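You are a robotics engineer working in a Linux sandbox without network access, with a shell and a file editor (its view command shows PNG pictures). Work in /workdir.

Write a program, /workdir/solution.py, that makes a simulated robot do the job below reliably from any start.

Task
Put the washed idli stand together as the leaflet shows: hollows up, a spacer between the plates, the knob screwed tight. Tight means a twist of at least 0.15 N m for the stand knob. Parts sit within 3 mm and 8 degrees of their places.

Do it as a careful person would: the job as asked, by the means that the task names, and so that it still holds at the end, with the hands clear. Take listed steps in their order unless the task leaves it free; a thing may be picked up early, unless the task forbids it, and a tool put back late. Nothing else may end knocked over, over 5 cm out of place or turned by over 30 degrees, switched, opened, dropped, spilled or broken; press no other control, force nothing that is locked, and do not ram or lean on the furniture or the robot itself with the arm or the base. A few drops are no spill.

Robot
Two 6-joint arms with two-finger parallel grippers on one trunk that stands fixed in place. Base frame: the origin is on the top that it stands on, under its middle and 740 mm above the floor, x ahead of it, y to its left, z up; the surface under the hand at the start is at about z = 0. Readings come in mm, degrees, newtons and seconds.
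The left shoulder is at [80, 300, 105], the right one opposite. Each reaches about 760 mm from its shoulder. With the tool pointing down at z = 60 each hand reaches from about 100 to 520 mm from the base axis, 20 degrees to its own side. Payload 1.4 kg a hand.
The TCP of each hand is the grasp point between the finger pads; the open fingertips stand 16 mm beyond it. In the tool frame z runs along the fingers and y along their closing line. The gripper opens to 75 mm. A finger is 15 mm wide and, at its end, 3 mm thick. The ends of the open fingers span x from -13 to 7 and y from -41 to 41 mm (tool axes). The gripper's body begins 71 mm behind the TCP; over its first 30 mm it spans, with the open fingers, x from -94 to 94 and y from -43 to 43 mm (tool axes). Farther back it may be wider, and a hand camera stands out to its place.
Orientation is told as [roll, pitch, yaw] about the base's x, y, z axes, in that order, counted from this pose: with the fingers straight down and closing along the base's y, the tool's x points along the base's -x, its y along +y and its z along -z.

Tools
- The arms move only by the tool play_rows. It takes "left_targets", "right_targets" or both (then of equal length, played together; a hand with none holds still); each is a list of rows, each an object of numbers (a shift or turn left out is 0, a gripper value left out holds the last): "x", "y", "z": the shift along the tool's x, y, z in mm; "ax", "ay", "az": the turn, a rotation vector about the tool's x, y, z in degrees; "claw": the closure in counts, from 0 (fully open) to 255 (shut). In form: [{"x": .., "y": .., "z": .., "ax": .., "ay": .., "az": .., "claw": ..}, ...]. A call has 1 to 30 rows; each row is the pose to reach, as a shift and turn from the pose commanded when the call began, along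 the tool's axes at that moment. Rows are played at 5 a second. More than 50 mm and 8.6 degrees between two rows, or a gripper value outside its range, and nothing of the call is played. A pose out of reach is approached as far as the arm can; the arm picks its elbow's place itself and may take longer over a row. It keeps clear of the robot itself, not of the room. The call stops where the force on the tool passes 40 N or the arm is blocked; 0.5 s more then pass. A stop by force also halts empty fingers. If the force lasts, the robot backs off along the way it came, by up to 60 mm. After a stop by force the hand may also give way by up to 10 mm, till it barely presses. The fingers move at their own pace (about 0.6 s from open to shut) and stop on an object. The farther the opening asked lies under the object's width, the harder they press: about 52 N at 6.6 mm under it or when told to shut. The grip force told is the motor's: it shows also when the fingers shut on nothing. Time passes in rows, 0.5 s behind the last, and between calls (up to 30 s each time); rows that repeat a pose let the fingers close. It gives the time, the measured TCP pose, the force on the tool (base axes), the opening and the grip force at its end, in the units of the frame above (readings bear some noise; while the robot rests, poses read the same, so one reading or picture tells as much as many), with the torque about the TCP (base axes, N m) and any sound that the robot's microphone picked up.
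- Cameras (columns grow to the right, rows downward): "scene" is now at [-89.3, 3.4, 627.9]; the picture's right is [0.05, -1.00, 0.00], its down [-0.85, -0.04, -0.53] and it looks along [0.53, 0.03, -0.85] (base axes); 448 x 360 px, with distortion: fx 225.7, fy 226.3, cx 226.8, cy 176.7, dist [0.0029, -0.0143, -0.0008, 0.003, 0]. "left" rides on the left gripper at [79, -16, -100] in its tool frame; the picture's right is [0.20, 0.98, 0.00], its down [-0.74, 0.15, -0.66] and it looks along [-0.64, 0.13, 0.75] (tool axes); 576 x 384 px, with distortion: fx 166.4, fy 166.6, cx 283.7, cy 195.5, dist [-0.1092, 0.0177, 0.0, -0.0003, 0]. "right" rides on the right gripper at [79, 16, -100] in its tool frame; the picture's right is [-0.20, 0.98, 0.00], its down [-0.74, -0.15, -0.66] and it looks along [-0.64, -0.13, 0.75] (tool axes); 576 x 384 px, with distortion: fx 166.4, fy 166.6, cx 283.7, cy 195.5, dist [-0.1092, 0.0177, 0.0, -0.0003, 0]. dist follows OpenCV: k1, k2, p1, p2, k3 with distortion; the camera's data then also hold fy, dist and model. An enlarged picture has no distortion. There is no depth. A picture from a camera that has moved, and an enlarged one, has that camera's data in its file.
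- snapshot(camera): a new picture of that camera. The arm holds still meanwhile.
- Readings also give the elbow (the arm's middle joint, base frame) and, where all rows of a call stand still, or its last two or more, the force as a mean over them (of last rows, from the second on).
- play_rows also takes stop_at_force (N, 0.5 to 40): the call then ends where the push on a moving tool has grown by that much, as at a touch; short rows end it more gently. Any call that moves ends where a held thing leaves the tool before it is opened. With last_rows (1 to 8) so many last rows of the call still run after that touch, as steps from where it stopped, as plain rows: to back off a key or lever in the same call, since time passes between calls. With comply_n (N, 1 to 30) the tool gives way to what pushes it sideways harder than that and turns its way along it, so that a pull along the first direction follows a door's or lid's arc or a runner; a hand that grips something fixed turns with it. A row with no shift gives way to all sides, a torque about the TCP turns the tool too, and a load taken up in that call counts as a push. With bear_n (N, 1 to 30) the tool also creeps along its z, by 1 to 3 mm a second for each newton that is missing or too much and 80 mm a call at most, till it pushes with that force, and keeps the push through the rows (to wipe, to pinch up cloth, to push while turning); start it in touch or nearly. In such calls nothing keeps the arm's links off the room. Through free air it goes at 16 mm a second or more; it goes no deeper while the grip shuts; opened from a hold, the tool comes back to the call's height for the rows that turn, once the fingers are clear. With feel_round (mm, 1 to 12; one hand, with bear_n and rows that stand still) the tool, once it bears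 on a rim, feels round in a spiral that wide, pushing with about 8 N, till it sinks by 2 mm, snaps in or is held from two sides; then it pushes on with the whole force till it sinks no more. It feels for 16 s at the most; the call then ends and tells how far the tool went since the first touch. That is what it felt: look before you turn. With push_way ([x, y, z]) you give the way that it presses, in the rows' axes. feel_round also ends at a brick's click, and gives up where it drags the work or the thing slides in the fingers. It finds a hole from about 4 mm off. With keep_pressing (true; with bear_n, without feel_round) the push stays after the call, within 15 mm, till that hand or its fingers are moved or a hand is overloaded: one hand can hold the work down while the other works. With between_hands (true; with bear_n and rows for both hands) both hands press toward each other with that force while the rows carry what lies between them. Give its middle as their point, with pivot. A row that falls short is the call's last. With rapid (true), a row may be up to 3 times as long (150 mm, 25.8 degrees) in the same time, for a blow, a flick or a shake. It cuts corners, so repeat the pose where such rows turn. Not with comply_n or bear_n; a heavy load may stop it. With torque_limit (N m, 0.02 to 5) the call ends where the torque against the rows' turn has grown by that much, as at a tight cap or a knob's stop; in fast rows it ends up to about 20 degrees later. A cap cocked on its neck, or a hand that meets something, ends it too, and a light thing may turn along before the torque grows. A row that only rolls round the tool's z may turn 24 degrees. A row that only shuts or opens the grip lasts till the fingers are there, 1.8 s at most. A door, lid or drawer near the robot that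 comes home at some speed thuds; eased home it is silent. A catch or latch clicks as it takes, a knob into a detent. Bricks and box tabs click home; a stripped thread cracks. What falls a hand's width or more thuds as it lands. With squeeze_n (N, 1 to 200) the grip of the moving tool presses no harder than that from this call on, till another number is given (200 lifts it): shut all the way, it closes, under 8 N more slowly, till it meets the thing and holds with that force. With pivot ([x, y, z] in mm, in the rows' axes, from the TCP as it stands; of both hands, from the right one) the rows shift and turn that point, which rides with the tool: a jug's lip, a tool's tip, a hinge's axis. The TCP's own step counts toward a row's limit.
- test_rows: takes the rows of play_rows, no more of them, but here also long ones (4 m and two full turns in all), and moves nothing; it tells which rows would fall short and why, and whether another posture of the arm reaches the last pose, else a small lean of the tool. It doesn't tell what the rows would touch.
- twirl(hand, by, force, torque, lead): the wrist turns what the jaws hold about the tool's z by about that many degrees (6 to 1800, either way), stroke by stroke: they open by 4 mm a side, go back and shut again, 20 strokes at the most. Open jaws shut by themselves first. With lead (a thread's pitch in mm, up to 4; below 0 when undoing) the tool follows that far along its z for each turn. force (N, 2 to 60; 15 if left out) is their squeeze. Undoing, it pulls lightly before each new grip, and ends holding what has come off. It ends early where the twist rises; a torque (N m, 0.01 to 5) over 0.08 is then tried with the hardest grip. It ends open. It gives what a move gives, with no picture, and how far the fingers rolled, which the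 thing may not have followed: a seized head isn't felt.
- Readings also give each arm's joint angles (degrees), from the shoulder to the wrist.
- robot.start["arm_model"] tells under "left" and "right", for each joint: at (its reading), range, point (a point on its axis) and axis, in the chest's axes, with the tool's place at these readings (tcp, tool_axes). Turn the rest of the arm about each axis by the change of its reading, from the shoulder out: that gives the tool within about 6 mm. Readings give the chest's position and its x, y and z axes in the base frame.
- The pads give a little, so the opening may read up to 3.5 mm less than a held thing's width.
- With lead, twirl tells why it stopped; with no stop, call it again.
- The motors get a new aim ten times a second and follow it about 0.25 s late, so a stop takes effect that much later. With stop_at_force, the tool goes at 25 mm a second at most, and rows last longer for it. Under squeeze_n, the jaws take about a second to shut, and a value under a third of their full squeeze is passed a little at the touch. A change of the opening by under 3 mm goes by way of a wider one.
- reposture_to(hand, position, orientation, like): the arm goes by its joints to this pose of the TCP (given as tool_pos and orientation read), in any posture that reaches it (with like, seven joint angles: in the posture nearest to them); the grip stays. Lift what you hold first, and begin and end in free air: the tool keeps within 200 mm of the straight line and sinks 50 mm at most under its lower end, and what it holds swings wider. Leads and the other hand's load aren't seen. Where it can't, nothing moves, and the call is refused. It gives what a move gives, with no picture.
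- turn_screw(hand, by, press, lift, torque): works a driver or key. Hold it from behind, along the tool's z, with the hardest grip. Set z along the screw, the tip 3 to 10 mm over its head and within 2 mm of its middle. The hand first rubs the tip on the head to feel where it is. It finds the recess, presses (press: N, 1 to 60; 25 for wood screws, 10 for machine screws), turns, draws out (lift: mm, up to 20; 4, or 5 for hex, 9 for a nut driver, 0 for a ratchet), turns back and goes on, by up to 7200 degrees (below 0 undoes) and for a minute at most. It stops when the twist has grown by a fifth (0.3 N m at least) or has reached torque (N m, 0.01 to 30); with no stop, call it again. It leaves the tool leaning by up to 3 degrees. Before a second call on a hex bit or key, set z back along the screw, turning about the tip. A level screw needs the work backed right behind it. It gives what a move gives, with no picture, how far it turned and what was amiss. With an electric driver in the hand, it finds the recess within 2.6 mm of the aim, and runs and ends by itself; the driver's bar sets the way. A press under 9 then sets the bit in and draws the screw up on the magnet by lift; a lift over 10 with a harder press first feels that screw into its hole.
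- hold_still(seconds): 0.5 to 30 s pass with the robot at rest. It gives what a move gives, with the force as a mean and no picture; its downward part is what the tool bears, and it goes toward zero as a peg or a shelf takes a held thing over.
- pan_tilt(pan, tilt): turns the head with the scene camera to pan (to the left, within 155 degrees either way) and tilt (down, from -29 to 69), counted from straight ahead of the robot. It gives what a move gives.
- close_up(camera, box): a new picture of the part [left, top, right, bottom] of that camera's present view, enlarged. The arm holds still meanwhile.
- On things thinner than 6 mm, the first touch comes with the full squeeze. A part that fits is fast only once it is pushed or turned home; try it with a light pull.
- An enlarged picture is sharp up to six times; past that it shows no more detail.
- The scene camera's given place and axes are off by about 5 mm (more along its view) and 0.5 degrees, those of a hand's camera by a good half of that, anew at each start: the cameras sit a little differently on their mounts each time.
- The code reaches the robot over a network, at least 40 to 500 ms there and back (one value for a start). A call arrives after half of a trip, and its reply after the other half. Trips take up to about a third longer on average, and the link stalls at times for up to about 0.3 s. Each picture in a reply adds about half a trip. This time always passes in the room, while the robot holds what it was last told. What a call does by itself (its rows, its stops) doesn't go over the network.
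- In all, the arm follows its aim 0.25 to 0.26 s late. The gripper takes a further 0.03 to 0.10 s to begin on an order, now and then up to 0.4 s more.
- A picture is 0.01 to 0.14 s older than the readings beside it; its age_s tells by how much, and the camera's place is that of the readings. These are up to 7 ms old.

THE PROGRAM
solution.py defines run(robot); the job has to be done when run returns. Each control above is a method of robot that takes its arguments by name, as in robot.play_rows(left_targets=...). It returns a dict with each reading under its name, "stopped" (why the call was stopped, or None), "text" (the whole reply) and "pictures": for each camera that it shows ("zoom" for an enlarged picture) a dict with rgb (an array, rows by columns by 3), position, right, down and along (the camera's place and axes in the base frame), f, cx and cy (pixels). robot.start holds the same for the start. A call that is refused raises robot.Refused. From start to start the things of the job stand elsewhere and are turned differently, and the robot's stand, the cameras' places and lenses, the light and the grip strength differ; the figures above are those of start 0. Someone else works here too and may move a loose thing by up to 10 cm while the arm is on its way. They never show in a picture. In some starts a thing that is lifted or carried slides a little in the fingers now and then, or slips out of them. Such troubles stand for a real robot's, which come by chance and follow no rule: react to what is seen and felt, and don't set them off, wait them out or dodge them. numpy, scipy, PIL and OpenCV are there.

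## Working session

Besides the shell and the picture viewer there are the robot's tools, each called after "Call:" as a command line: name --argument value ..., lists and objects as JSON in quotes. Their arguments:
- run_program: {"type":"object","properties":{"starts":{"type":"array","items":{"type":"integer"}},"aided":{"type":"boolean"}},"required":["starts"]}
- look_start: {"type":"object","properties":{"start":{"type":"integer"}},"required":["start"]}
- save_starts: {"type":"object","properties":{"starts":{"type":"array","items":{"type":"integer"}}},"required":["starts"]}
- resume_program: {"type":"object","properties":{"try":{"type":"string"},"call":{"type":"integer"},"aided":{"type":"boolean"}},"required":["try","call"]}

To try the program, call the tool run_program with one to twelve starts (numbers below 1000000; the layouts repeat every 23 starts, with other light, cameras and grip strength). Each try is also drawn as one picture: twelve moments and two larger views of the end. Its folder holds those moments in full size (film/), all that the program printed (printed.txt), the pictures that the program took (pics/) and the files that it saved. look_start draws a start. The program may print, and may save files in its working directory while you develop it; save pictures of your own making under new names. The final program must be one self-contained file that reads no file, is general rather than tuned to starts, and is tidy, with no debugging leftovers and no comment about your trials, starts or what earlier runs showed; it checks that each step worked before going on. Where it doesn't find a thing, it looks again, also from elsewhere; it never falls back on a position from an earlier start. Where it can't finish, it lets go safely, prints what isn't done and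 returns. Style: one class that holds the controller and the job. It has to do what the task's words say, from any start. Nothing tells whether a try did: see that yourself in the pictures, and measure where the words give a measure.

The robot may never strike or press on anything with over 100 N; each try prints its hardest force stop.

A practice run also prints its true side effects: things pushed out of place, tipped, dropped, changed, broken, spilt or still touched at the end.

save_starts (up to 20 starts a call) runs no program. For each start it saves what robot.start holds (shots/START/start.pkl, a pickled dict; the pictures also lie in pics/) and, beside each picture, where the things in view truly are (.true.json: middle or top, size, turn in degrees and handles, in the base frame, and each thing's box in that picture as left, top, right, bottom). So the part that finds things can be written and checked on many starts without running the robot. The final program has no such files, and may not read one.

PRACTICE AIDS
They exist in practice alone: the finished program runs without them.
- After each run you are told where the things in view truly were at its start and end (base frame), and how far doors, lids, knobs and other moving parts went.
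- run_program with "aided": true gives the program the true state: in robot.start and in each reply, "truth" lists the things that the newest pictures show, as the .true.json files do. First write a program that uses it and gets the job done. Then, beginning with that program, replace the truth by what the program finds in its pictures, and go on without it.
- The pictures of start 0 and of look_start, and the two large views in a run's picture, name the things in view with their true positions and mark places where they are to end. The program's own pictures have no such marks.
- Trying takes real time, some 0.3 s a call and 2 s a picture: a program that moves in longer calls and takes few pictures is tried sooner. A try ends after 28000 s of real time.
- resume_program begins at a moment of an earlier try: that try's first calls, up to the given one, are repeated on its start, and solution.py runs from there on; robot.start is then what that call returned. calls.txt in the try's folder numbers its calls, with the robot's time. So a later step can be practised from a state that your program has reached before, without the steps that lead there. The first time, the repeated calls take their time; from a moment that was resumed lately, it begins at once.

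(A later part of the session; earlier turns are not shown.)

```bash
cd /workdir && cat src/f_survey.py src/g_plan.py
```

```text
    # ---- taking stock ----

    def see(self, kind, camera, near, held=False, surer=0.0):
        """Looks at a part that should be about at the frame near. Returns its pose, or None."""
        if kind == 'plate':
            return self.see_plate(camera, near)
        around = np.vstack([ring(r + 12, height * 1.3) for rings, _, _ in SHAPES[kind] for r, height in rings])
        frame, quality = self.find_shape(self.look(camera, apply(near, around)), kind, near, 10, held)
        return frame if quality > (SURE if camera == 'scene' else SURE_FROM_HAND)[kind] + surer else None

    def find_edge(self, heading, nearest, sign):
        """The best straight edge beyond nearest at which the brightness steps up (1) or down (-1) along the heading.

        Returns a frame in its middle whose x points across it, and the share of it that is clear."""
        grid = np.stack(np.meshgrid(np.arange(nearest, nearest + 330, 1.5), np.arange(-640, 640, 4.0), 0), -1)[:, :, 0]
        best = None, 0.0
        for turn in np.arange(heading - 5, heading + 5.1, 0.5):
            axes = rot([0, 0, turn])
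            normal = sign * (self.view['frame'][:3, :3].T @ axes[:, 0])[None, :2]
            steps = self.contrast(self.view, 3.0, project(self.view, grid @ axes.T), normal, True)
            scores = cv2.blur(np.tanh(steps / 0.12), (1, int(LEAFLET / 4)))
            if scores.max() > best[1]:
                best = pose(axes @ grid[np.unravel_index(scores.argmax(), scores.shape)], axes), scores.max()
        return best

    def find_bounds(self):
        """Finds the side walls and the leaflet, which leans back from its lower edge."""
        self.bounds = []
        for side in (-1, 1):
            outermost = max([280.0] + [side * plate[1, 3] for plate in self.loose['plate']])
            wall, share = self.find_edge(90 * side, outermost + 120, -1)
            if share > 0.7:
                self.bounds.append((wall, np.inf))
        edge, share = self.find_edge(0, 350, 1)
        if share > 0.7:
            self.bounds.append((edge @ pose([-8, 0, 0], rot([0, LEAFLET_LEAN, 0])), LEAFLET + 20))

    def patch(self, point, radius):
        """The colours of the last panorama on rings round a point of the counter."""
        points = np.array([ring(r) for r in np.linspace(radius / 2, radius, 8)]) + point * [1, 1, 0]
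        return sample(self.view['colour'], project(self.view, points)).reshape(-1, 3)

    def floor(self, point):
        """The height of what things stand on at this point: a green tray or the counter."""
        def green(colours):
            return np.log((2 * colours[:, 1] + 1) / (colours[:, 0] + colours[:, 2] + 1))

        counter = np.median(green(self.patch(np.array([150.0, 0, 0]), 140)))
        return TRAY_FLOOR if np.mean(green(self.patch(point, 20)) > counter + 0.1) > 0.35 else 0.0

    @staticmethod
    def attitudes(kind, fallen):
        """The ways in which a part can be turned when at rest."""
        if not fallen or kind == 'foot':
            return [np.eye(3)]
        if kind == 'spacer':
            return [np.eye(3)] + [rot([0, 0, heading]) @ rot([0, 90, 0]) for heading in range(0, 180, 15)]
        lying = [rot([0, 0, heading]) @ rot([0, tip, 0]) for heading in range(0, 360, 15) for tip in (75, 90)]
        return [np.eye(3), *lying, rot([180, 0, 0])]

    def taken(self, view, frame, plate_radius):
        """Whether the frame shows, in a panorama, at the same place as something else that is known."""
        places = [(part[:3, 3], radius) for kind, radius in (('spacer', 22), ('knob', 30)) for part in self.loose[kind]]
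        places += [(plate[:3, 3], plate_radius) for plate in self.loose['plate'] + self.stack[::2]]
        places += [(np.array([x, y, height]), 0.8 * radius) for x, y, radius, top in self.mounts()
                   for height in range(0, min(top, 250), 60)]
        if self.foot is not None:
            places += [(self.foot + height * UP, 10) for height in range(20, 140, 10)]
        here = project(view, frame[:3, 3])
        beyond = any(apply(inv(board), frame[:3, 3])[0] > -8 and abs(apply(inv(board), frame[:3, 3])[1]) < width / 2
                     for board, width in self.bounds)
        return beyond or any(np.linalg.norm(project(view, point) - here) < radius * self.scale(view, pose(point))
                             for point, radius in places)

    def scan(self, view, kind, fallen, in_plates=False):
        """Yields the poses at which a part seems to rest in a panorama, the likeliest first."""
        if in_plates:
            plates = self.loose['plate'] + self.stack[::2][-1:]
            floors = [plate[:3, 3] + point for plate in plates for point in ring(42, -8, 8)]
        else:
            rows, columns = np.mgrid[30:view['grey'].shape[0]:60, 30:view['grey'].shape[1]:60].reshape(2, -1)
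            shown = np.c_[columns, rows][view['grey'][rows, columns] > 0]
            floors = on_plane(view, view['frame'], shown, TRAY_FLOOR / 2)
        found = [self.match(view, kind, pose(point + footing(kind, axes) * UP, axes), 25, 2.0 if fallen else 1.5)
                 for point in floors for axes in self.attitudes(kind, fallen)]
        plate_radius, offered = 10 if in_plates else 100 if kind == 'foot' else 72, []
        for frame, score in sorted(found, key=lambda entry: -entry[1]):
            if score < SURE[kind] + 0.1:
                return
            if not self.taken(view, frame, plate_radius) and all(apart(frame[:3, 3], other) > 15 for other in offered):
                offered.append(frame[:3, 3])
                yield frame

    def grounded(self, kind, frame, eye):
        """The frame moved along the line of sight to the height at which the part rests there."""
        height = footing(kind, frame[:3, :3])
        if frame[2, 3] - height > TRAY_FLOOR + 5:
            return frame
        height += 0.0 if kind == 'foot' else self.floor(frame[:3, 3])
        return shifted(frame, (frame[:3, 3] - eye) * (height - frame[2, 3]) / (frame[2, 3] - eye[2]))

    def missing(self, kind):
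        """How many things of this kind are still needed and not found."""
        if kind == 'foot':
            return int(self.foot is None)
        return ORDER[len(self.stack):].count(kind) - len(self.loose[kind]) - sum(
            held is not None and held[0] == kind for held in self.held.values())

    def sort_plates(self, plates):
        """Tells the stand's top plate from the loose ones, among plates that are seen."""
        for plate in plates:
            if self.stack and abs(plate[2, 3] - self.top_deck()) < 5 and slope(plate) < 5 and self.foot is None:
                self.place_stand(plate)
            elif all(np.linalg.norm(gap(plate, other)[:3]) > 10 for other in self.loose['plate'] + self.stack[::2]):
                self.loose['plate'].append(plate)

    def survey(self):
        """Finds the stand and the parts that stand upright in view of the head."""
        self.park(*HANDS)
        first = self.view is None
        self.view = self.panorama('scene', *COUNTER, zoom=4.4)
        self.foot, self.loose = None, {kind: [] for kind in self.loose}
        plates = self.find_plates(self.view, pose([300, 0, TRAY_FLOOR + DECK]), 900)
        self.sort_plates(filter(is_found, [self.see_plate('scene', plate) for plate in plates]))
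        if first and self.loose['plate']:
            before = self.camera('scene')
            self.level_head()
            self.view['frame'] = self.camera('scene') @ inv(before) @ self.view['frame']
        self.find_bounds()
        for kind in ('knob', 'spacer') if self.stack else ('foot', 'knob', 'spacer'):
            for frame in self.scan(self.view, kind, fallen=False) if self.missing(kind) > 0 else ():
                frame = self.grounded(kind, frame, self.view['frame'][:3, 3])
                if kind == 'foot' or all(apart(frame[:3, 3], place) > 15 for place in self.doubtful):
                    self.note(kind, self.see(kind, 'scene', frame))
                if self.missing(kind) <= 0:
                    break

    def note(self, kind, frame):
        if frame is not None and kind == 'foot':
            self.place_stand(frame)
        elif frame is not None:
            self.loose[kind].append(frame)

    def peer(self, point, distance):
        """Takes a free hand's camera over a point. Returns the hand, or None."""
        for hand in sorted(HANDS, key=lambda hand: apart(point, self.shoulder[hand])):
            for turn, tilt in ((0, -15), (0, 5), (50, 0), (-50, 0), (0, 25),
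                               (80, 10), (-80, 10), (80, 30), (-80, 30), (0, 40)):
                joints = None if self.held[hand] else self.view_posture(hand, point, turn, tilt, 0, distance)
                if joints is not None:
                    with suppress(Mishap):
                        self.park(other_hand(hand))
                        self.follow(hand, self.route(hand, joints))
                        return hand
        return None

    def inspect(self, kind, frame):
        """Looks closely at what seems to be a part. Returns the pose that fits best if it is one, else None."""
        hand = self.peer(frame[:3, 3], 200)
        if hand is None:
            return None
        picture = self.look(hand, apply(pose(frame[:3, 3]), ring(90 if kind == 'foot' else 45)))
        floor = frame[:3, 3] - footing(kind, frame[:3, :3]) * UP
        fits = [self.find_shape(picture, kind, pose(floor + footing(kind, axes) * UP, axes), 14)
                for axes in self.attitudes(kind, fallen=True)]
        frame, quality = max(fits, key=lambda fit: fit[1])
        return frame if quality > SURE[kind] + 0.12 else None

    def search(self):
        """Looks for whatever is missing, fallen or not: from the head, from the hands, and lastly in the plates."""
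        def views():
            yield self.view, False
            for point in self.hidden_places():
                hand = self.peer(point, 260)
                if hand is not None:
                    yield self.panorama(hand, point[:2] - 170, point[:2] + 170, zoom=2.5), False
            yield self.view, True

        def wanted():
            return [kind for kind in ('plate', 'foot', 'knob', 'spacer') if self.missing(kind) > 0]

        for view, in_plates in views() if wanted() else ():
            for kind in wanted():
                if kind == 'plate' or kind == 'foot' and self.stack:
                    self.sort_plates(self.find_plates(view, pose([300, 0, TRAY_FLOOR + DECK]), 900))
                    continue
                for frame in islice(self.scan(view, kind, True, in_plates), 5 if in_plates else 3):
                    self.note(kind, self.inspect(kind, self.grounded(kind, frame, view['frame'][:3, 3])))
                    if self.missing(kind) <= 0:
                        break
            if not wanted():
                return

    def hidden_places(self):
        """Points in the head's blind areas: behind the shoulders and the stand, then all over the counter."""
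        screens = [self.shoulder[hand] for hand in HANDS[::-1]] + ([] if self.foot is None else [self.foot])
        others = [(x, side * y, 0.0) for side in (-1, 1)
                  for x, y in ((60, 480), (260, 560), (460, 420), (320, 200), (100, 110))]
        return [behind(screen, self.head[:3, 3], 130) for screen in screens] + list(np.array(others))

    # ---- the stand ----

    def top_plate(self):
        return self.stack[(len(self.stack) - 1) // 2 * 2]

    def top_deck(self):
        """The height that the deck of the stand's top plate should have."""
        return FIRST_DECK + (len(self.stack) - 1) // 2 * STOREY

    def place_stand(self, seen):
        """Notes where the foot or the top plate is seen. The foot's z keeps that camera's error in height."""
        if self.stack:
            self.stack[(len(self.stack) - 1) // 2 * 2] = seen
        self.foot = seen[:3, 3] - (self.top_deck() * UP if self.stack else 0)

    def see_stand(self, camera):
        return self.see('plate', camera, self.top_plate()) if self.stack else self.see('foot', camera, pose(self.foot))

    def locate_stand(self, camera):
        """Measures the stand's place anew. Returns whether it is still about where it was."""
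        seen = self.see_stand(camera)
        if seen is None or slope(seen) > 4 or abs(seen[2, 3] - (self.top_deck() if self.stack else 0)) > 7:
            return False
        self.place_stand(seen)
        return True

    def is_staggered(self, kind):
        """Whether the next part's turn matters: a plate's hollows go between those of the plate below."""
        return kind == 'plate' and bool(self.stack)

    def seat(self, kind):
        """Where the next part belongs; the knob, where it meets the thread."""
        height = self.top_deck() + (STOREY if kind == 'plate' else BELOW[kind]) + KNOB_PLAY * (kind == 'knob')
        return pose(self.foot + height * UP, rot([0, 0, yaw_of(self.top_plate()) + 45 if self.stack else 0]))

    # ---- choosing grips ----

    @staticmethod
    def grips(kind, for_stand):
        """The ways to hold an upright part, as poses of the tool in its frame, each with its tilt."""
        for tilt in (14, 22, 30, 38) if kind == 'plate' else (22, 30, 38) if for_stand else (8, 22, 30, 38, 45):
            axes = attitude(0, tilt)
            if kind == 'plate':
                yield from ((tilt, pose([0, side * 78, 7.5] - axes @ [2.5, 0, 11], axes)) for side in (-1, 1))
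            else:
                yield tilt, pose(HOLD[kind] * UP - axes @ PAD, axes)

    def ease(self, hand, tool, rise, hull, obstacles, floor=3.0):
        """A score for how well the arm works between this pose and one higher by rise; -inf if it cannot."""
        heading = np.degrees(np.arctan2(-tool[0, 1], tool[1, 1]))
        if abs(wrap(heading - self.bearing(hand, tool[:3, 3]), 360)) > 115:
            return -np.inf
        high = self.solve(hand, shifted(tool, rise * UP), spare=3)
        low = None if high is None else self.solve(hand, tool, high, spare=3)
        if low is None:
            return -np.inf
        room = min(self.clearance(hand, joints, hull, obstacles, floor) for joints in (low, high))
        if room < 2.5:
            return -np.inf
        spare = min(self.spare(hand, joints) for joints in (low, high))
        failures = sum(other == hand and np.abs(gap(tool, tried)).max() < 25 for other, tried in self.spoilt)
        return min(spare, 12) / 8 + min(room, 20) / 10 - (low[5] / 90) ** 2 - ((low[4] - 90) / 50) ** 2 - 2 * failures

    def put_scores(self, hand, kind, grip, target, part=None):
        """How well a part in this grip can be put at target, for each turn of the target by ten degrees more."""
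        on_stand = apart(target[:3, 3], self.foot) < 10
        rise = self.foot[2] + ROD_TOP + HOVER + BELOW[kind] - target[2, 3] if on_stand else 40
        hull = self.hull(hand, WIDTH[kind] + 16, loaded=False)
        obstacles = self.obstacles([part, self.foot] if on_stand else [part])
        tools = [spun(target, 10 * step) @ grip for step in range(36)]
        scores = np.array([self.ease(hand, tool, rise, hull, obstacles) for tool in tools])
        if kind == 'plate':  # The hand should not hide the plate from the head.
            away = (target - self.head)[:2, 3] / apart(target[:3, 3], self.head[:3, 3])
            scores += [np.clip((tool - target)[:2, 3] @ away / 40, -2, 0.5) for tool in tools]
        return scores

    def around(self, part):
        """The obstacles to a hand that takes this part, which may lie in a plate or hang on the rod."""
        plates = self.loose['plate'] + self.stack[::2]
        under = [plate for plate in plates if apart(plate[:3, 3], part[:3, 3]) < 70 and plate[2, 3] < part[2, 3] + 12]
        return self.obstacles([part, *under] + [self.foot] * self.on_rod(part))

    def on_rod(self, part):
        return self.foot is not None and apart(part[:3, 3], self.foot) < 6

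    def lift_for(self, kind, part):
        """How far a part must be lifted to come clear of the rod or of its place on the counter."""
        return ROD_TOP + HOVER + BELOW[kind] - part[2, 3] if self.on_rod(part) else 40.0

    def plan(self, hand, kind, part, target, staggered=False):
        """The best grip for taking an upright part to target, and its score."""
        if max(apart(frame[:3, 3], self.shoulder[hand]) for frame in (part, target)) > 640:
            return -np.inf, None
        hull, obstacles, options = self.hull(hand, WIDTH[kind] + 16), self.around(part), []
        for tilt, grip in self.grips(kind, self.on_rod(target)):
            puts = self.put_scores(hand, kind, grip, target, part)
            for step in range(36) if puts.max() > -np.inf else ():
                hold = turned(np.eye(4), 10 * step) @ grip
                if not self.in_sight(hand, part @ hold, part[:3, 3] - 8 * UP):
                    continue
                pick = self.ease(hand, part @ hold, self.lift_for(kind, part), hull, obstacles) - tilt / 25
                options += [(pick + put, hold, spun(target, 10 * other) @ grip) for other, put in enumerate(puts)
                            if pick + put > -np.inf and not (staggered and (step - other) % 9)]
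        for score, grip, end in sorted(options, key=lambda option: -option[0]):
            if self.allows(hand, part @ grip) and self.allows(hand, end):
                return score, grip
        return -np.inf, None

    def choose(self, kind, part, target, staggered=False):
        """The best hand and grip for taking an upright part to target; the grip is None if none will do."""
        (_, grip), hand = max(((self.plan(hand, kind, part, target, staggered), hand) for hand in HANDS),
                              key=lambda option: option[0][0])
        return hand, grip

    def aim(self, hand, kind, grip, target, staggered=False, part=None):
        """The target, turned about the vertical as best suits a hand with this grip; or None."""
        scores = self.put_scores(hand, kind, grip, target, part)
        scores[staggered * np.arange(36) % 9 > 0] = -np.inf
        targets = [spun(target, 10 * step) for step in np.argsort(-scores) if scores[step] > -np.inf]
        return next((target for target in targets if self.allows(hand, target @ grip)), None)

    def free_spots(self, kind, part, hands=HANDS):
        """Level, empty places between the arms where a part can be set down, the handiest for these hands first."""
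        def is_bare(point):
            return kind == 'plate' or np.log(self.patch(point, radius) + 12).std(axis=0).max() < 0.08

        radius = PLATE_R if kind == 'plate' else 22
        obstacles, spots = np.vstack([self.obstacles([part]), [*self.foot[:2], PLATE_R + 25, 0]]), []
        for x, y in np.mgrid[90:460:20, -300:301:20].reshape(2, -1).T:
            point = np.array([x, y, 0.0])
            room = (np.linalg.norm(obstacles[:, :2] - point[:2], axis=1) - obstacles[:, 2]).min() - radius
            floors = {self.floor(point + more) for more in ring(radius / 2 + 5, count=8)} if room > 12 else ()
            if len(floors) == 1 and is_bare(point):
                stretch = max(abs(apart(point, self.shoulder[hand]) - 220) for hand in hands)
                spots.append((stretch - 2 * min(room, 70), point + floors.pop() * UP))
        chosen = []
        for _, point in sorted(spots, key=lambda spot: spot[0]):
            if all(apart(point, other) > 55 for other in chosen):
                chosen.append(point)
        return chosen[:8]

    def landing(self, hand, kind, grip, spots, part=None):
        """The pose at one of the spots in which a part in this grip can be set down most nearly upright; or None."""
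        ends = [pose([0, 0, 0], attitude(0, tilt)) @ inv(grip) for tilt in (-32, -26, -20, 32, 38, 44)]
        ends = [end for end in ends if lean_of(kind, end) < (32 if kind == 'spacer' else 125)]
        for end, spot in product(sorted(ends, key=lambda end: lean_of(kind, end)), spots):
            target = self.aim(hand, kind, grip, pose(spot + footing(kind, end[:3, :3]) * UP, end[:3, :3]), part=part)
            if target is not None:
                return target
        return None

    def plan_relay(self, kind, part):
        """A hand, its grip and a spot from which a hand can take the part on to the stand; or None."""
        for spot in self.free_spots(kind, part):
            target = pose(spot + BELOW[kind] * UP)
            if self.within_reach(kind, target):
                hand, grip = self.choose(kind, part, target)
                if grip is not None:
                    return hand, grip, [spot]
        return None

    @contextmanager
    def supposing(self, **state):
        """Lets plans be made for another state of the job."""
        actual = {name: getattr(self, name) for name in state}
        vars(self).update(state)
        try:
            yield
        finally:
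            vars(self).update(actual)

    def within_reach(self, kind, part):
        return self.choose(kind, part, self.seat(kind))[1] is not None

    def plan_carry(self, place):
        """The hand, its heading and its tilt for carrying the stand straight to place; or None."""
        options, obstacles = [], self.obstacles([self.foot])
        for hand, tilt, turn in product(HANDS, (22, 30, 38), range(-50, 51, 25)):
            heading = self.bearing(hand, (self.foot + place) / 2) + turn
            ends = [shifted(self.wrench(heading, tilt), shift) for shift in (0, place - self.foot)]
            score = sum(self.ease(hand, end, 28, self.hull(hand, 50), obstacles) for end in ends)
            options.append((score - apart(self.foot, self.shoulder[hand]) / 100, hand, heading, tilt, ends))
        for score, hand, heading, tilt, ends in sorted(options, key=lambda option: -option[0]):
            if score > -np.inf and all(self.allows(hand, end) for end in ends):
                return hand, heading, tilt
        return None

    def stand_places(self, point):
        """Places on the bare counter to which the stand has a clear way, those well away from the point first."""
        obstacles, places = self.obstacles([self.foot]), []
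        for x, y in np.mgrid[150:401:25, -175:176:25].reshape(2, -1).T:
            way = np.linspace(self.foot, [x, y, self.foot[2]], 12)
            room = (np.linalg.norm(way[:, None, :2] - obstacles[:, :2], axis=2) - obstacles[:, 2]).min(axis=1) - PLATE_R
            gain = min(apart(way[-1], point), 230) - apart(self.foot, point)
            if gain > 25 and room[-1] > 15 and room.min() > min(room[0] - 1, 8) and not any(
                    self.floor(way[-1] + more) for more in ring(55, count=12)):
                places.append((0.3 * apart(way[-1], self.foot) - gain - min(room[-1], 50), way[-1]))
        return [place for _, place in sorted(places, key=lambda entry: entry[0])]

    def plan_room(self, kind, part):
        """A place for the stand that leaves a hand room to take the part, else the one farthest from it; or None."""
        places = list(islice(filter(self.plan_carry, self.stand_places(part[:3, 3])), 6))
        for place in places if is_upright(kind, part) else ():
            with self.supposing(foot=place):
                if self.within_reach(kind, part):
                    return place
        return places[0] if places else None

    def plan_righting(self, kind, part):
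        """A hand, its grip and spots for setting a fallen part down as nearly upright as can be; or None."""
        along = np.degrees(np.arctan2(part[1, 2], part[0, 2]))
        pinch = apply(part, (HOLD[kind] if kind == 'knob' else 0) * UP) + 2 * UP
        spots, obstacles, options = {hand: self.free_spots(kind, part, [hand]) for hand in HANDS}, self.around(part), []
        for hand, heading, tilt in product(HANDS, (along, along + 180), (-20, -10, 0, 25, 35, 42)):
            tool = pose(pinch - attitude(heading, tilt) @ PAD, attitude(heading, tilt))
            score = self.ease(hand, tool, 40, self.hull(hand, WIDTH[kind] + 16), obstacles, floor=-3)
            if score > -np.inf and self.in_sight(hand, tool, part[:3, 3]) and self.allows(hand, tool):
                target = self.landing(hand, kind, inv(part) @ tool, spots[hand], part)
                if target is not None and lean_of(kind, target) < lean_of(kind, part) - 45:
                    options.append((score - lean_of(kind, target) / 4, hand, inv(part) @ tool, spots[hand]))
        return max(options, key=lambda option: option[0])[1:] if options else None
```

```bash
cd /workdir && cat src/i_screw.py src/dev.py dbg.py dropdbg.py
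```

```text
    # ---- screwing the knob ----

    def wrench(self, heading, tilt, lower=0.0):
        """The tool's pose that has the top of the stand between the fingers: the knob once it is on, else the rod."""
        axes = attitude(heading, tilt)
        height = ROD_TOP - 5.5
        if len(self.stack) == len(ORDER):
            height = self.top_deck() + self.slack + BELOW['knob'] + HOLD['knob']
        return pose(self.foot + (height - lower) * UP - axes @ PAD, axes)

    def swing(self, hand, tilt, way):
        """The farthest heading, one way round, to which the hand can swing about the knob."""
        heading, hull, obstacles = self.bearing(hand, self.foot), self.hull(hand, 50), self.obstacles([self.foot])
        for further in heading + way * np.arange(0, 63, 6.2):
            if self.ease(hand, self.wrench(further, tilt), 14, hull, obstacles) == -np.inf:
                break
            heading = further
        return heading

    def plan_strokes(self):
        """The hand and its tilt for turning the knob, and the headings at which a stroke begins and ends."""
        options = []
        for hand, tilt in product(HANDS, (22, 30, 38)):
            first, last = self.swing(hand, tilt, 1), self.swing(hand, tilt, -1)
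            options.append((first - last - tilt - apart(self.foot, self.shoulder[hand]) / 10, hand, tilt, first, last))
        for _, hand, tilt, first, last in sorted(options, reverse=True):
            allowed = [angle for angle in np.linspace(first, last, 9) if self.allows(hand, self.wrench(angle, tilt))]
            if allowed and allowed[0] - allowed[-1] > 25:
                return hand, tilt, allowed[0], allowed[-1]
        raise Mishap('no arm has room to turn the knob')

    def follow_stand(self, hand):
        """Measures the stand's place anew. Returns how far the stand has turned since the last look."""
        before = self.top_plate()
        if not self.locate_stand(hand) and not self.locate_stand('scene'):
            raise Mishap('the stand is no longer where it was')
        return abs(yaw_of(inv(before) @ self.top_plate()))

    def arc(self, hand, tilt, start, end, lower=0.0):
        """Postures that swing the hand about the rod from one heading to another."""
        count = int(abs(end - start) / 7.5) + 1
        postures = [self.joints(hand)]
        for part in np.arange(1, count + 1) / count:
            goal = self.wrench(start + (end - start) * part, tilt, lower * part)
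            postures.append(self.solve(hand, goal, postures[-1], spare=-1.0))
            if postures[-1] is None:
                raise Mishap(f'the {hand} arm cannot follow the knob')
        return postures[1:]

    def heading(self, hand, near):
        """The hand's present heading, within half a turn of near."""
        across = self.tool(hand)[:3, 1]
        return near + wrap(np.degrees(np.arctan2(-across[0], across[1])) - near, 360)

    def grasp_knob(self, hand, tilt, heading, squeeze):
        """Swings the open fingers round to this heading, centres them on the knob and shuts them."""
        self.claw(hand, WIDTH['knob'] + 13)
        if self.play(hand, self.arc(hand, tilt, self.heading(hand, heading), heading)):
            raise Mishap(f'the {hand} hand was stopped at the knob')
        self.follow_stand(hand)
        self.settle(hand, self.wrench(heading, tilt), within=1.0, tries=3)
        self.claw(hand, 0, squeeze_n=squeeze)
        if not self.holds(hand, 'knob'):
            raise Mishap('the fingers missed the knob')

    def tighten(self, hand, tilt, first, last):
        """Twists the knob while pressing the stand onto the counter, until the stand slips round with it.

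        Under this press that takes about twice the twist that is asked. The motors tell the twist only roughly, so
        they just back up what is seen. Returns the highest twist that they told, and whether the stand slipped."""
        def pressed(joints, force=PRESS):
            torques = np.degrees(self.jacobian(hand, joints)[2]) / 1000 * -force
            return joints + np.degrees(torques / STIFFNESS)

        self.grasp_knob(hand, tilt, first, 200)
        joints, postures = self.joints(hand), self.arc(hand, tilt, first, last)
        stopped = self.play(hand, [pressed(joints, force) for force in np.linspace(0, PRESS, 7)[1:]])
        twist, slipped, seen = 0.0, False, self.top_plate()
        while postures and seen is not None and not stopped and not slipped and twist < AMPLE_TWIST:
            stopped = self.play(hand, [pressed(postures[0])] * 2, since=pressed(joints))
            joints, twist = postures.pop(0), max(twist, self.reading[hand + '_torque'][2])
            seen = self.see_at_hand(hand, 'plate', self.top_plate())
            slipped = seen is not None and yaw_of(inv(self.top_plate()) @ seen) < -3
        if not stopped:
            self.play(hand, [pressed(joints, force) for force in np.linspace(PRESS, 0, 5)[1:]], since=pressed(joints))
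        self.claw(hand, WIDTH['knob'] + 13)
        return twist, slipped

    def run_down(self, hand, tilt, first, last):
        """Turns the knob, stroke by stroke with a light grip, until it bears on the top plate or sticks."""
        stops = 0
        for _ in range(int(360 * (self.slack / PITCH + 4) / (first - last))):
            self.grasp_knob(hand, tilt, first, 12)
            sink = PITCH * (first - last) / 360 + (3 if self.slack > KNOB_PLAY - 1 else 0)
            stopped = self.play(hand, self.arc(hand, tilt, first, last, sink), torque_limit=0.12)
            followed = self.follow_stand(hand)
            self.slack = max(0.0, self.slack - PITCH * (first - self.heading(hand, last) - followed) / 360)
            stops = stops + 1 if stopped or followed > 12 else 0
            if stops and self.slack < 3 or stops >= 3:
                return
        raise Mishap('the knob does not come down')

    def measure_slack(self):
        """Takes the hands out of the head's view and measures how far the knob has still to go."""
        self.park(*HANDS)
        slack = self.knob_slack()
        if slack is None:
            raise Mishap('the knob cannot be made out on the rod')
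        self.slack = float(np.clip(slack, 0, KNOB_PLAY))

    def screw(self):
        """Screws the knob down and tightens it."""
        self.measure_slack()
        hand, tilt, first, last = self.plan_strokes()
        middle = float(np.clip(self.bearing(hand, self.foot), last + 35, max(first - 35, last + 35)))
        self.claw(hand, WIDTH['knob'] + 13)
        self.fly(hand, shifted(self.wrench(middle, tilt), 28 * UP))
        self.follow_stand(hand)
        self.reach(hand, self.wrench(middle, tilt), stride=5, stop_at_force=14)
        twist = 0.0
        for _ in range(6):
            if twist < TWIST:
                self.run_down(hand, tilt, first, last)
            if self.slack > KNOB_PLAY - 2:
                self.grasp_knob(hand, tilt, last, 25)
                self.play(hand, self.arc(hand, tilt, last, first), torque_limit=0.3)
                raise Mishap('the knob sticks at the top of the thread')
            twist, slipped = self.tighten(hand, tilt, min(first, middle + 35), max(last, middle - 35))
            if twist > (TWIST if slipped else AMPLE_TWIST):
                break
        else:
            raise Mishap('the knob does not get tight')
        self.line(hand, shifted(self.tool(hand), 25 * UP))
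        self.measure_slack()
        if self.slack > 3:
            raise Mishap('the knob is not down on the top plate')
        self.tight = True

import pickle, traceback
np.set_printoptions(precision=1,suppress=True,linewidth=170)
class Dev(IdliStand):
    log=[]; calls=[]; notes=[]; tag=''; truth=None; states={}
    def say(self,*a): self.notes.append('%d %.0fs '%(self.robot._n,self.reading['time'])+' '.join(str(x) for x in a))
    def enlarge(self,name,box):
        p=super().enlarge(name,box)
        q={k:v for k,v in p.items() if k not in('colour','grey','rgb')}; q['jpg']=cv2.imencode('.jpg',p['rgb'],[cv2.IMWRITE_JPEG_QUALITY,93])[1]
        self.log.append(dict(tag=self.tag,cam=name,n=self.robot._n,pic=q,truth=self.truth,tool={h:self.tool(h) for h in HANDS},held=dict(self.held),foot=self.foot,stack=list(self.stack)))
        return p
    def call(self,control,**k):
        r=super().call(control,**k); self.truth=r.get('truth',self.truth)
        self.calls.append((self.robot._n,control,{a:b for a,b in k.items() if 'targets' not in a},{a:b for a,b in r.items() if a not in('pictures','truth','text')}))
        if control=='test_rows': return r
        if 'out of reach' in r['text']: self.say('  FAR',control)
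        if r['stopped']: self.say('  STOP',control,r['stopped'])
        snd=[l for l in r['text'].split('\n') if 'sound' in l or 'heard' in l or 'microphone' in l]
        if snd: self.say('  SND',snd)
        return r
    def see(self,kind,camera,near,held=False,surer=0.):
        self.tag=kind+(':held' if held else ''); self.q=None; r=super().see(kind,camera,near,held,surer); self.log[-1].update(near=near,seen=r); self.tag=''
        self.say('    see',kind,camera,'held' if held else '',near[:3,3],'->',None if r is None else gap(r,near),'' if self.q is None else 'q%.2f'%self.q); return r
    def find_shape(self,*a,**k):
        r=super().find_shape(*a,**k); self.q=r[1]; return r
    def follow_stand(self,h):
        r=super().follow_stand(h); self.notes.pop()
        self.say('    knob slack %.1f turned %.1f'%(self.slack,r),self.foot,'F',self.reading[h+'_ft_force'],'T',self.reading[h+'_torque'],'op',self.reading[h+'_opening']); return r
    def save(self):
        pickle.dump(dict(log=self.log,start=self.robot.start,error=self.error,calls=self.calls,states=self.states,head_error=self.head_error),open('log.pkl','wb')); open('notes.txt','w').write('\n'.join(self.notes)+'\n')
def brief(x):
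    if isinstance(x,np.ndarray) and x.shape==(4,4): return '%s/%.0f'%(x[:3,3],slope(x))
    if isinstance(x,(tuple,list)): return '('+' '.join(brief(y) for y in x)+')'
    return '%.2f'%x if isinstance(x,float) else str(x)
def traced(name):
    def f(self,*a,**k):
        self.say(name,*map(brief,a))
        if name in('add','screw'): self.states[self.robot._n]={k:pickle.loads(pickle.dumps(getattr(self,k))) for k in('loose','foot','stack','bounds','head_error','error','home','calibrated')}
        try: r=getattr(IdliStand,name)(self,*a,**k)
        except Mishap as e:
            if not hasattr(e,'said'): e.said=1; self.say('!!',name,e)
            raise
        if name in('survey','search'): self.say('  =',self.foot,{k:brief(v) for k,v in self.loose.items()},[brief(b[0]) for b in self.bounds])
        elif r is not None: self.say('  =',name,brief(r))
        return r
    setattr(Dev,name,f)
for name in 'survey search inspect calibrate add pick approach thread lower set_down shift plate_seated spacer_seated knob_slack run_down let_go screw tighten plan_strokes peer carry_stand make_room plan_room plan_relay plan_righting'.split(): traced(name)
def run(robot):
    s=Dev(robot)
    try: s.run()
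    except Exception: s.say(traceback.format_exc()); raise
    finally: s.save()
class Drop(Dev):
    armed=False; done=False
    def approach(s,hand,kind):
        s.armed = not s.done and len(s.stack)==s.which
        return super().approach(hand,kind)
    def play(s,hand,postures,since=None,**o):
        if s.armed and s.held[hand] is not None:
            s.armed=False; s.done=True
            i=max(2,min(len(postures)-3,int(5+s.part*9)))
            rows=s.rows(hand,postures[:i+2])[hand+'_targets']
            for r in rows[i-1:]: r['claw']=int(round(255*(1-(WIDTH[s.held[hand][0]]+4)/75)))
            s.say('DROP',s.held[hand][0],'at',(s.true_tool(hand,postures[min(i,len(postures)-1)])@s.held[hand][1])[:3,3])
            print('DROP',s.held[hand][0],(s.true_tool(hand,postures[min(i,len(postures)-1)])@s.held[hand][1])[:3,3])
            s.call('play_rows',**{hand+'_targets':rows+[rows[-1]]*2})
            return 'slip'
        return super().play(hand,postures,since,**o)
    def add(s,kind):
        super().add(kind)
        if len(s.stack)==8: s.tight=True; s.home=None
def run(robot):
    s=Drop(robot)
    rng=np.random.default_rng(int(robot.start['pictures']['scene']['rgb'].sum())+SALT)
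    s.which=rng.choice(WHICH); s.part=rng.uniform(.15,.9)
    try: s.run()
    except Exception: s.say(traceback.format_exc()); raise
    finally: s.save()
SALT=1; WHICH=[7,7,7,1,3,5,5,2,6]
```

```bash
cd /workdir && ls runs | tail -12; ls runs/033_start60 runs/033_start60/film; cat runs/033_start60/printed.txt; sed -n '/add plate/,$p' runs/033_start60/notes.txt | cut -c1-220 | head -120
```

```text
031_start92
032_start92
033_start55
033_start56
033_start57
033_start58
033_start59
033_start60
033_start61
033_start62
033_start63
033_start64
runs/033_start60:
calls.txt
film
film.png
log.pkl
notes.txt
pics
printed.txt
solution.py

runs/033_start60/film:
00_0s.png
01_45s.png
02_70s.png
03_115s.png
04_148s.png
05_211s.png
06_262s.png
07_362s.png
08_453s.png
09_632s.png
10_742s.png
11_843s.png
Trying again: the plate slipped out of the fingers.
Trying again: the plate does not get down to its place.
Trying again: the stand cannot be found.
Trying again: the stand cannot be found.
Trying again: the stand cannot be found.
Trying again: the stand cannot be found.
Trying again: the stand cannot be found.
Not done, as the stand cannot be found. Still to do: put on a plate, put on a spacer, put on a plate, put on a spacer, put on a plate, put on a spacer, put on a plate, put on a knob, tighten the knob.
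120 139s add plate
121 139s     see foot scene  [224.5  75.2  -0. ] -> [ 0.  0. -0.  0. -0.  0.] q0.92
129 139s pick left plate [ 238.5 -167.9   17.6]/0 [73.2 26.9 18.8]/166
133 158s     see plate left  [ 238.5 -167.9   17.6] -> [-0.4 -1.   0.8 -0.2  0.  -0.2] 
136 162s     see plate left  [ 238.1 -168.9   18.3] -> [0.6 0.5 0.3 0.  0.  0.1] 
139 166s     see plate scene held [ 239.3 -169.    53.8] -> [ 3.6 -5.1  0.  -0.4  0.9  5.8] 
139 166s approach left plate
144 171s     see foot left  [224.5  75.2  -0. ] -> [ 0.1 -0.8  0.1 -0.   0.  -0. ] q0.69
144 171s   = approach [224.5  75.2  32.7]/0
144 171s thread left plate [224.5  75.2  32.7]/0
144 171s !! thread the plate slipped out of the fingers
144 171s let_go
148 178s plate_seated
149 178s     see plate scene  [224.5  75.2  32.7] -> None 
149 178s   = plate_seated False
149 178s survey
173 178s     see foot scene  [222.  74.   0.] -> [ 2.5  1.2 -0.   0.  -0.   0. ] q0.68
174 178s     see knob scene  [ 424.1 -132.    23.5] -> [-0.6 -0.6 -0.1 -0.  -0.  -0. ] q0.88
175 178s     see spacer scene  [ 187.1 -345.1   16. ] -> [-0.5  0.6  0.  -0.  -0.  -0. ] q0.98
176 178s     see spacer scene  [334.5 218.   12. ] -> [ 0.3 -0.7  0.   0.   0.   0. ] q0.91
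177 178s     see spacer scene  [121.5 507.5  12. ] -> [-0.2 -0.2 -0.   0.  -0.  -0. ] q0.89
177 178s   = [224.4  75.2  -0. ] {'plate': '([398.6 478.8  17.7]/0 [ 398.3 -277.3   17.9]/0 [238.8 368.5  17.6]/0)', 'spacer': '([ 186.7 -344.6   16. ]/0 [334.9 217.3  12. ]/0 [121.3 507.3  12. ]/0)', 'knob': '([ 423.5 -
177 178s search
177 178s peer [ 118.  -416.3   -0. ] 260
177 178s peer [121.6 414.4  -0. ] 260
177 178s peer [351.9 100.5  -0. ] 260
180 211s   = peer left
184 211s peer [  60. -480.    0.] 260
184 211s peer [ 260. -560.    0.] 260
184 211s peer [ 460. -420.    0.] 260
184 211s peer [ 320. -200.    0.] 260
189 222s   = peer right
193 222s peer [ 100. -110.    0.] 260
196 228s   = peer right
200 228s peer [ 60. 480.   0.] 260
205 241s   = peer left
209 241s peer [260. 560.   0.] 260
212 246s   = peer left
216 246s peer [460. 420.   0.] 260
219 252s   = peer left
223 252s peer [320. 200.   0.] 260
226 257s   = peer left
230 257s peer [100. 110.   0.] 260
233 262s   = peer left
237 262s   = [224.4  75.2  -0. ] {'plate': '([398.6 478.8  17.7]/0 [ 398.3 -277.3   17.9]/0 [238.8 368.5  17.6]/0)', 'spacer': '([ 186.7 -344.6   16. ]/0 [334.9 217.3  12. ]/0 [121.3 507.3  12. ]/0)', 'knob': '([ 423.5 -
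239 270s add plate
240 270s     see foot scene  [224.4  75.2  -0. ] -> [-0.  0. -0.  0. -0.  0.] q0.69
245 270s pick left plate [238.8 368.5  17.6]/0 [-26.9  73.2  18.8]/166
249 282s     see plate left  [238.8 368.5  17.6] -> [ 0.   0.3  0.1  0.  -0.1  0.1] 
254 287s     see plate left  [238.8 368.7  17.8] -> [-0.  -0.6 -0.   0.1  0.  -0.2] 
257 290s     see plate scene held [237.1 368.3  48.5] -> [ 7.3  3.5  2.4 -1.3 -0.5  6.5] 
257 290s approach left plate
262 296s     see foot left  [224.4  75.2  -0. ] -> None q0.30
263 296s     see foot scene  [224.4  75.2  -0. ] -> None q0.54
267 301s     see foot scene  [224.4  75.2  -0. ] -> [-0. -0. -0.  0. -0. -0.] q0.68
268 301s     see plate scene held [297.6 299.  102.5] -> [ 0.5 -0.3 -0.4  0.2  0.1  0.2] 
272 306s     see foot left  [224.4  75.2  -0. ] -> None q0.29
273 306s     see foot scene  [224.4  75.2  -0. ] -> None q0.54
273 306s   = approach [224.4  75.2  32.7]/0
273 306s thread left plate [224.4  75.2  32.7]/0
274 306s     see plate scene held [226.   76.1 159.2] -> [ 0.5  0.3 -0.1  0.  -0.1  0.2] 
276 308s     see plate scene held [224.2  75.4 140.2] -> [ 0.7 -0.2  0.2 -0.2 -0.4  0.1] 
285 318s     see plate scene held [224.3  75.5 125.5] -> [-1.1 -0.1 -0.4  0.2  0.3 -0.1] 
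285 318s lower left plate [224.4  75.2  32.7]/0
291 326s     see plate scene held [224.3  74.7  48.7] -> [ 0.4  0.4  1.3 -0.9  3.1  1.7] 
294 330s !! lower the plate does not get down to its place
294 330s let_go
295 333s set_down left [238.8 368.2  17.8]/0
297 337s lower left plate [238.8 368.2  17.8]/0
301 341s     see plate scene held [237.6 370.3  22.4] -> None 
302 341s     see plate left held [237.6 370.3  22.4] -> None 
302 341s !! lower the plate cannot be made out in the fingers
306 350s plate_seated
307 350s     see plate scene  [224.4  75.2  32.7] -> None 
307 350s   = plate_seated False
307 350s survey
330 350s     see knob scene  [ 424.1 -132.    23.5] -> [-0.6 -0.5 -0.  -0.  -0.  -0. ] q0.88
331 350s     see spacer scene  [ 187.1 -345.1   16. ] -> [-0.5  0.6  0.  -0.  -0.  -0. ] q0.97
332 350s     see spacer scene  [340.6 269.   12. ] -> [ 0.7  0.4 -0.   0.   0.  -0. ] q0.94
333 350s     see spacer scene  [121.5 507.5  12. ] -> [-0.2 -0.3 -0.   0.  -0.  -0. ] q0.88
333 350s   = None {'plate': '([399.5 492.6  18.3]/0 [ 398.3 -277.3   17.9]/0)', 'spacer': '([ 186.7 -344.6   16. ]/0 [341.2 269.4  12. ]/0 [121.2 507.2  12. ]/0)', 'knob': '([ 423.4 -132.5   23.5]/0)'} ['[ 264.  -491.5  
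333 350s search
333 350s peer [ 118.  -416.3   -0. ] 260
333 350s peer [121.6 414.4  -0. ] 260
333 350s peer [  60. -480.    0.] 260
333 350s peer [ 260. -560.    0.] 260
333 350s peer [ 460. -420.    0.] 260
333 350s peer [ 320. -200.    0.] 260
335 386s   = peer right
339 386s peer [ 100. -110.    0.] 260
341 391s   = peer right
345 391s peer [ 60. 480.   0.] 260
349 404s   = peer left
353 404s peer [260. 560.   0.] 260
355 409s   = peer left
359 409s peer [460. 420.   0.] 260
361 415s   = peer left
365 415s peer [320. 200.   0.] 260
367 420s   = peer left
371 420s peer [100. 110.   0.] 260
373 426s   = peer left
377 426s   = None {'plate': '([399.5 492.6  18.3]/0 [ 398.3 -277.3   17.9]/0)', 'spacer': '([ 186.7 -344.6   16. ]/0 [341.2 269.4  12. ]/0 [121.2 507.2  12. ]/0)', 'knob': '([ 423.4 -132.5   23.5]/0)'} ['[ 264.  -491.5  
379 433s let_go
379 433s survey
402 433s     see knob scene  [ 424.1 -132.    23.5] -> [-0.6 -0.5 -0.  -0.  -0.  -0. ] q0.87
403 433s     see spacer scene  [ 187.1 -345.1   16. ] -> [-0.5  0.6  0.  -0.  -0.  -0. ] q0.97
404 433s     see spacer scene  [340.6 269.   12. ] -> [ 0.7  0.4 -0.   0.   0.  -0. ] q0.93
405 433s     see spacer scene  [121.5 507.5  12. ] -> [-0.2 -0.3 -0.   0.  -0.  -0. ] q0.88
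405 433s   = None {'plate': '([399.5 492.6  18.3]/0 [ 398.3 -277.3   17.9]/0)', 'spacer': '([ 186.7 -344.6   16. ]/0 [341.2 269.4  12. ]/0 [121.2 507.2  12. ]/0)', 'knob': '([ 423.4 -132.5   23.5]/0)'} ['[ 264.3 -490.7  
405 433s search
405 433s peer [ 118.  -416.3   -0. ] 260
405 433s peer [121.6 414.4  -0. ] 260
405 433s peer [  60. -480.    0.] 260
405 433s peer [ 260. -560.    0.] 260
405 433s peer [ 460. -420.    0.] 260
405 433s peer [ 320. -200.    0.] 260
407 468s   = peer right
411 468s peer [ 100. -110.    0.] 260
413 474s   = peer right
417 474s peer [ 60. 480.   0.] 260
```

View /workdir/v/m.png

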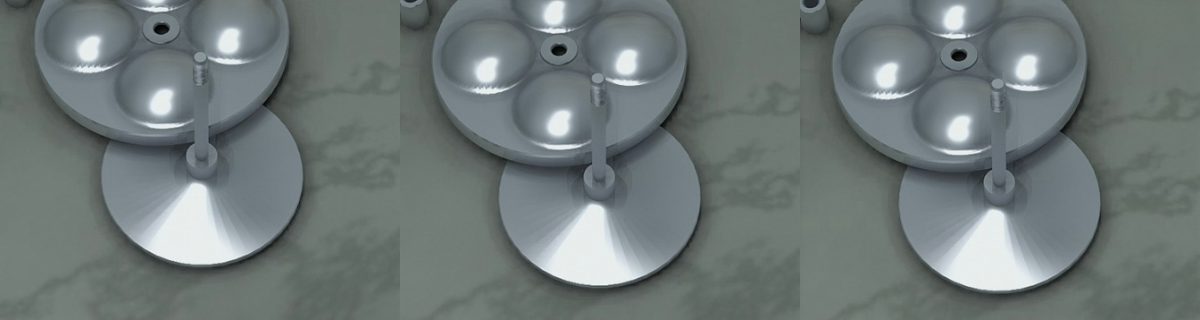

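```bash
cd /workdir && for d in runs/02[0468]_* runs/029_* runs/033_*; do n=$(grep -c "slipped out" $d/printed.txt); echo "$d slip=$n $(grep -h 'slipped out\|DROP' $d/printed.txt | cut -c1-60 | tr '\n' '|')"; done | grep -v "slip=0 $"; ls -d runs/02[0468]_* runs/029_* runs/033_* | wc -l
```

```text
runs/020_start59 slip=1 Trying again: the plate slipped out of the fingers.|
runs/029_start49 slip=0 DROP spacer [241.6 -60.9 150. ]|
runs/029_start50 slip=0 DROP knob [367.8 111.1 165.6]|
runs/029_start51 slip=0 DROP spacer [361.   63.2 107.6]|
runs/029_start53 slip=0 DROP spacer [352.8 213.4 145.5]|
runs/029_start87 slip=0 DROP knob [418.6 -93.9 107. ]|
runs/029_start89 slip=0 DROP spacer [347.3  14.5 171.3]|
runs/029_start90 slip=0 DROP knob [ 471.1 -155.8  174.3]|
runs/029_start92 slip=0 DROP knob [438.8  24.4 171.3]|
runs/033_start55 slip=0 DROP spacer [390.5 103.  160.3]|
runs/033_start56 slip=0 DROP knob [419.4   8.1 166.3]|
runs/033_start57 slip=0 DROP spacer [270.  -82.8 163.2]|
runs/033_start58 slip=0 DROP spacer [295.8  73.7 142.9]|
runs/033_start59 slip=0 DROP spacer [ 269.7 -113.   180.1]|
runs/033_start60 slip=1 Trying again: the plate slipped out of the fingers.|
runs/033_start61 slip=0 DROP knob [ 409.1 -169.1  184.1]|
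runs/033_start62 slip=0 DROP spacer [402.8 269.8 112. ]|
runs/033_start63 slip=1 Trying again: the plate slipped out of the fingers.|DROP spacer [318.5 221.6 106.5]|
runs/033_start64 slip=1 DROP plate [424.9 -55.6 143.9]|Trying again: the plate slipped out of the fingers.|
66
```

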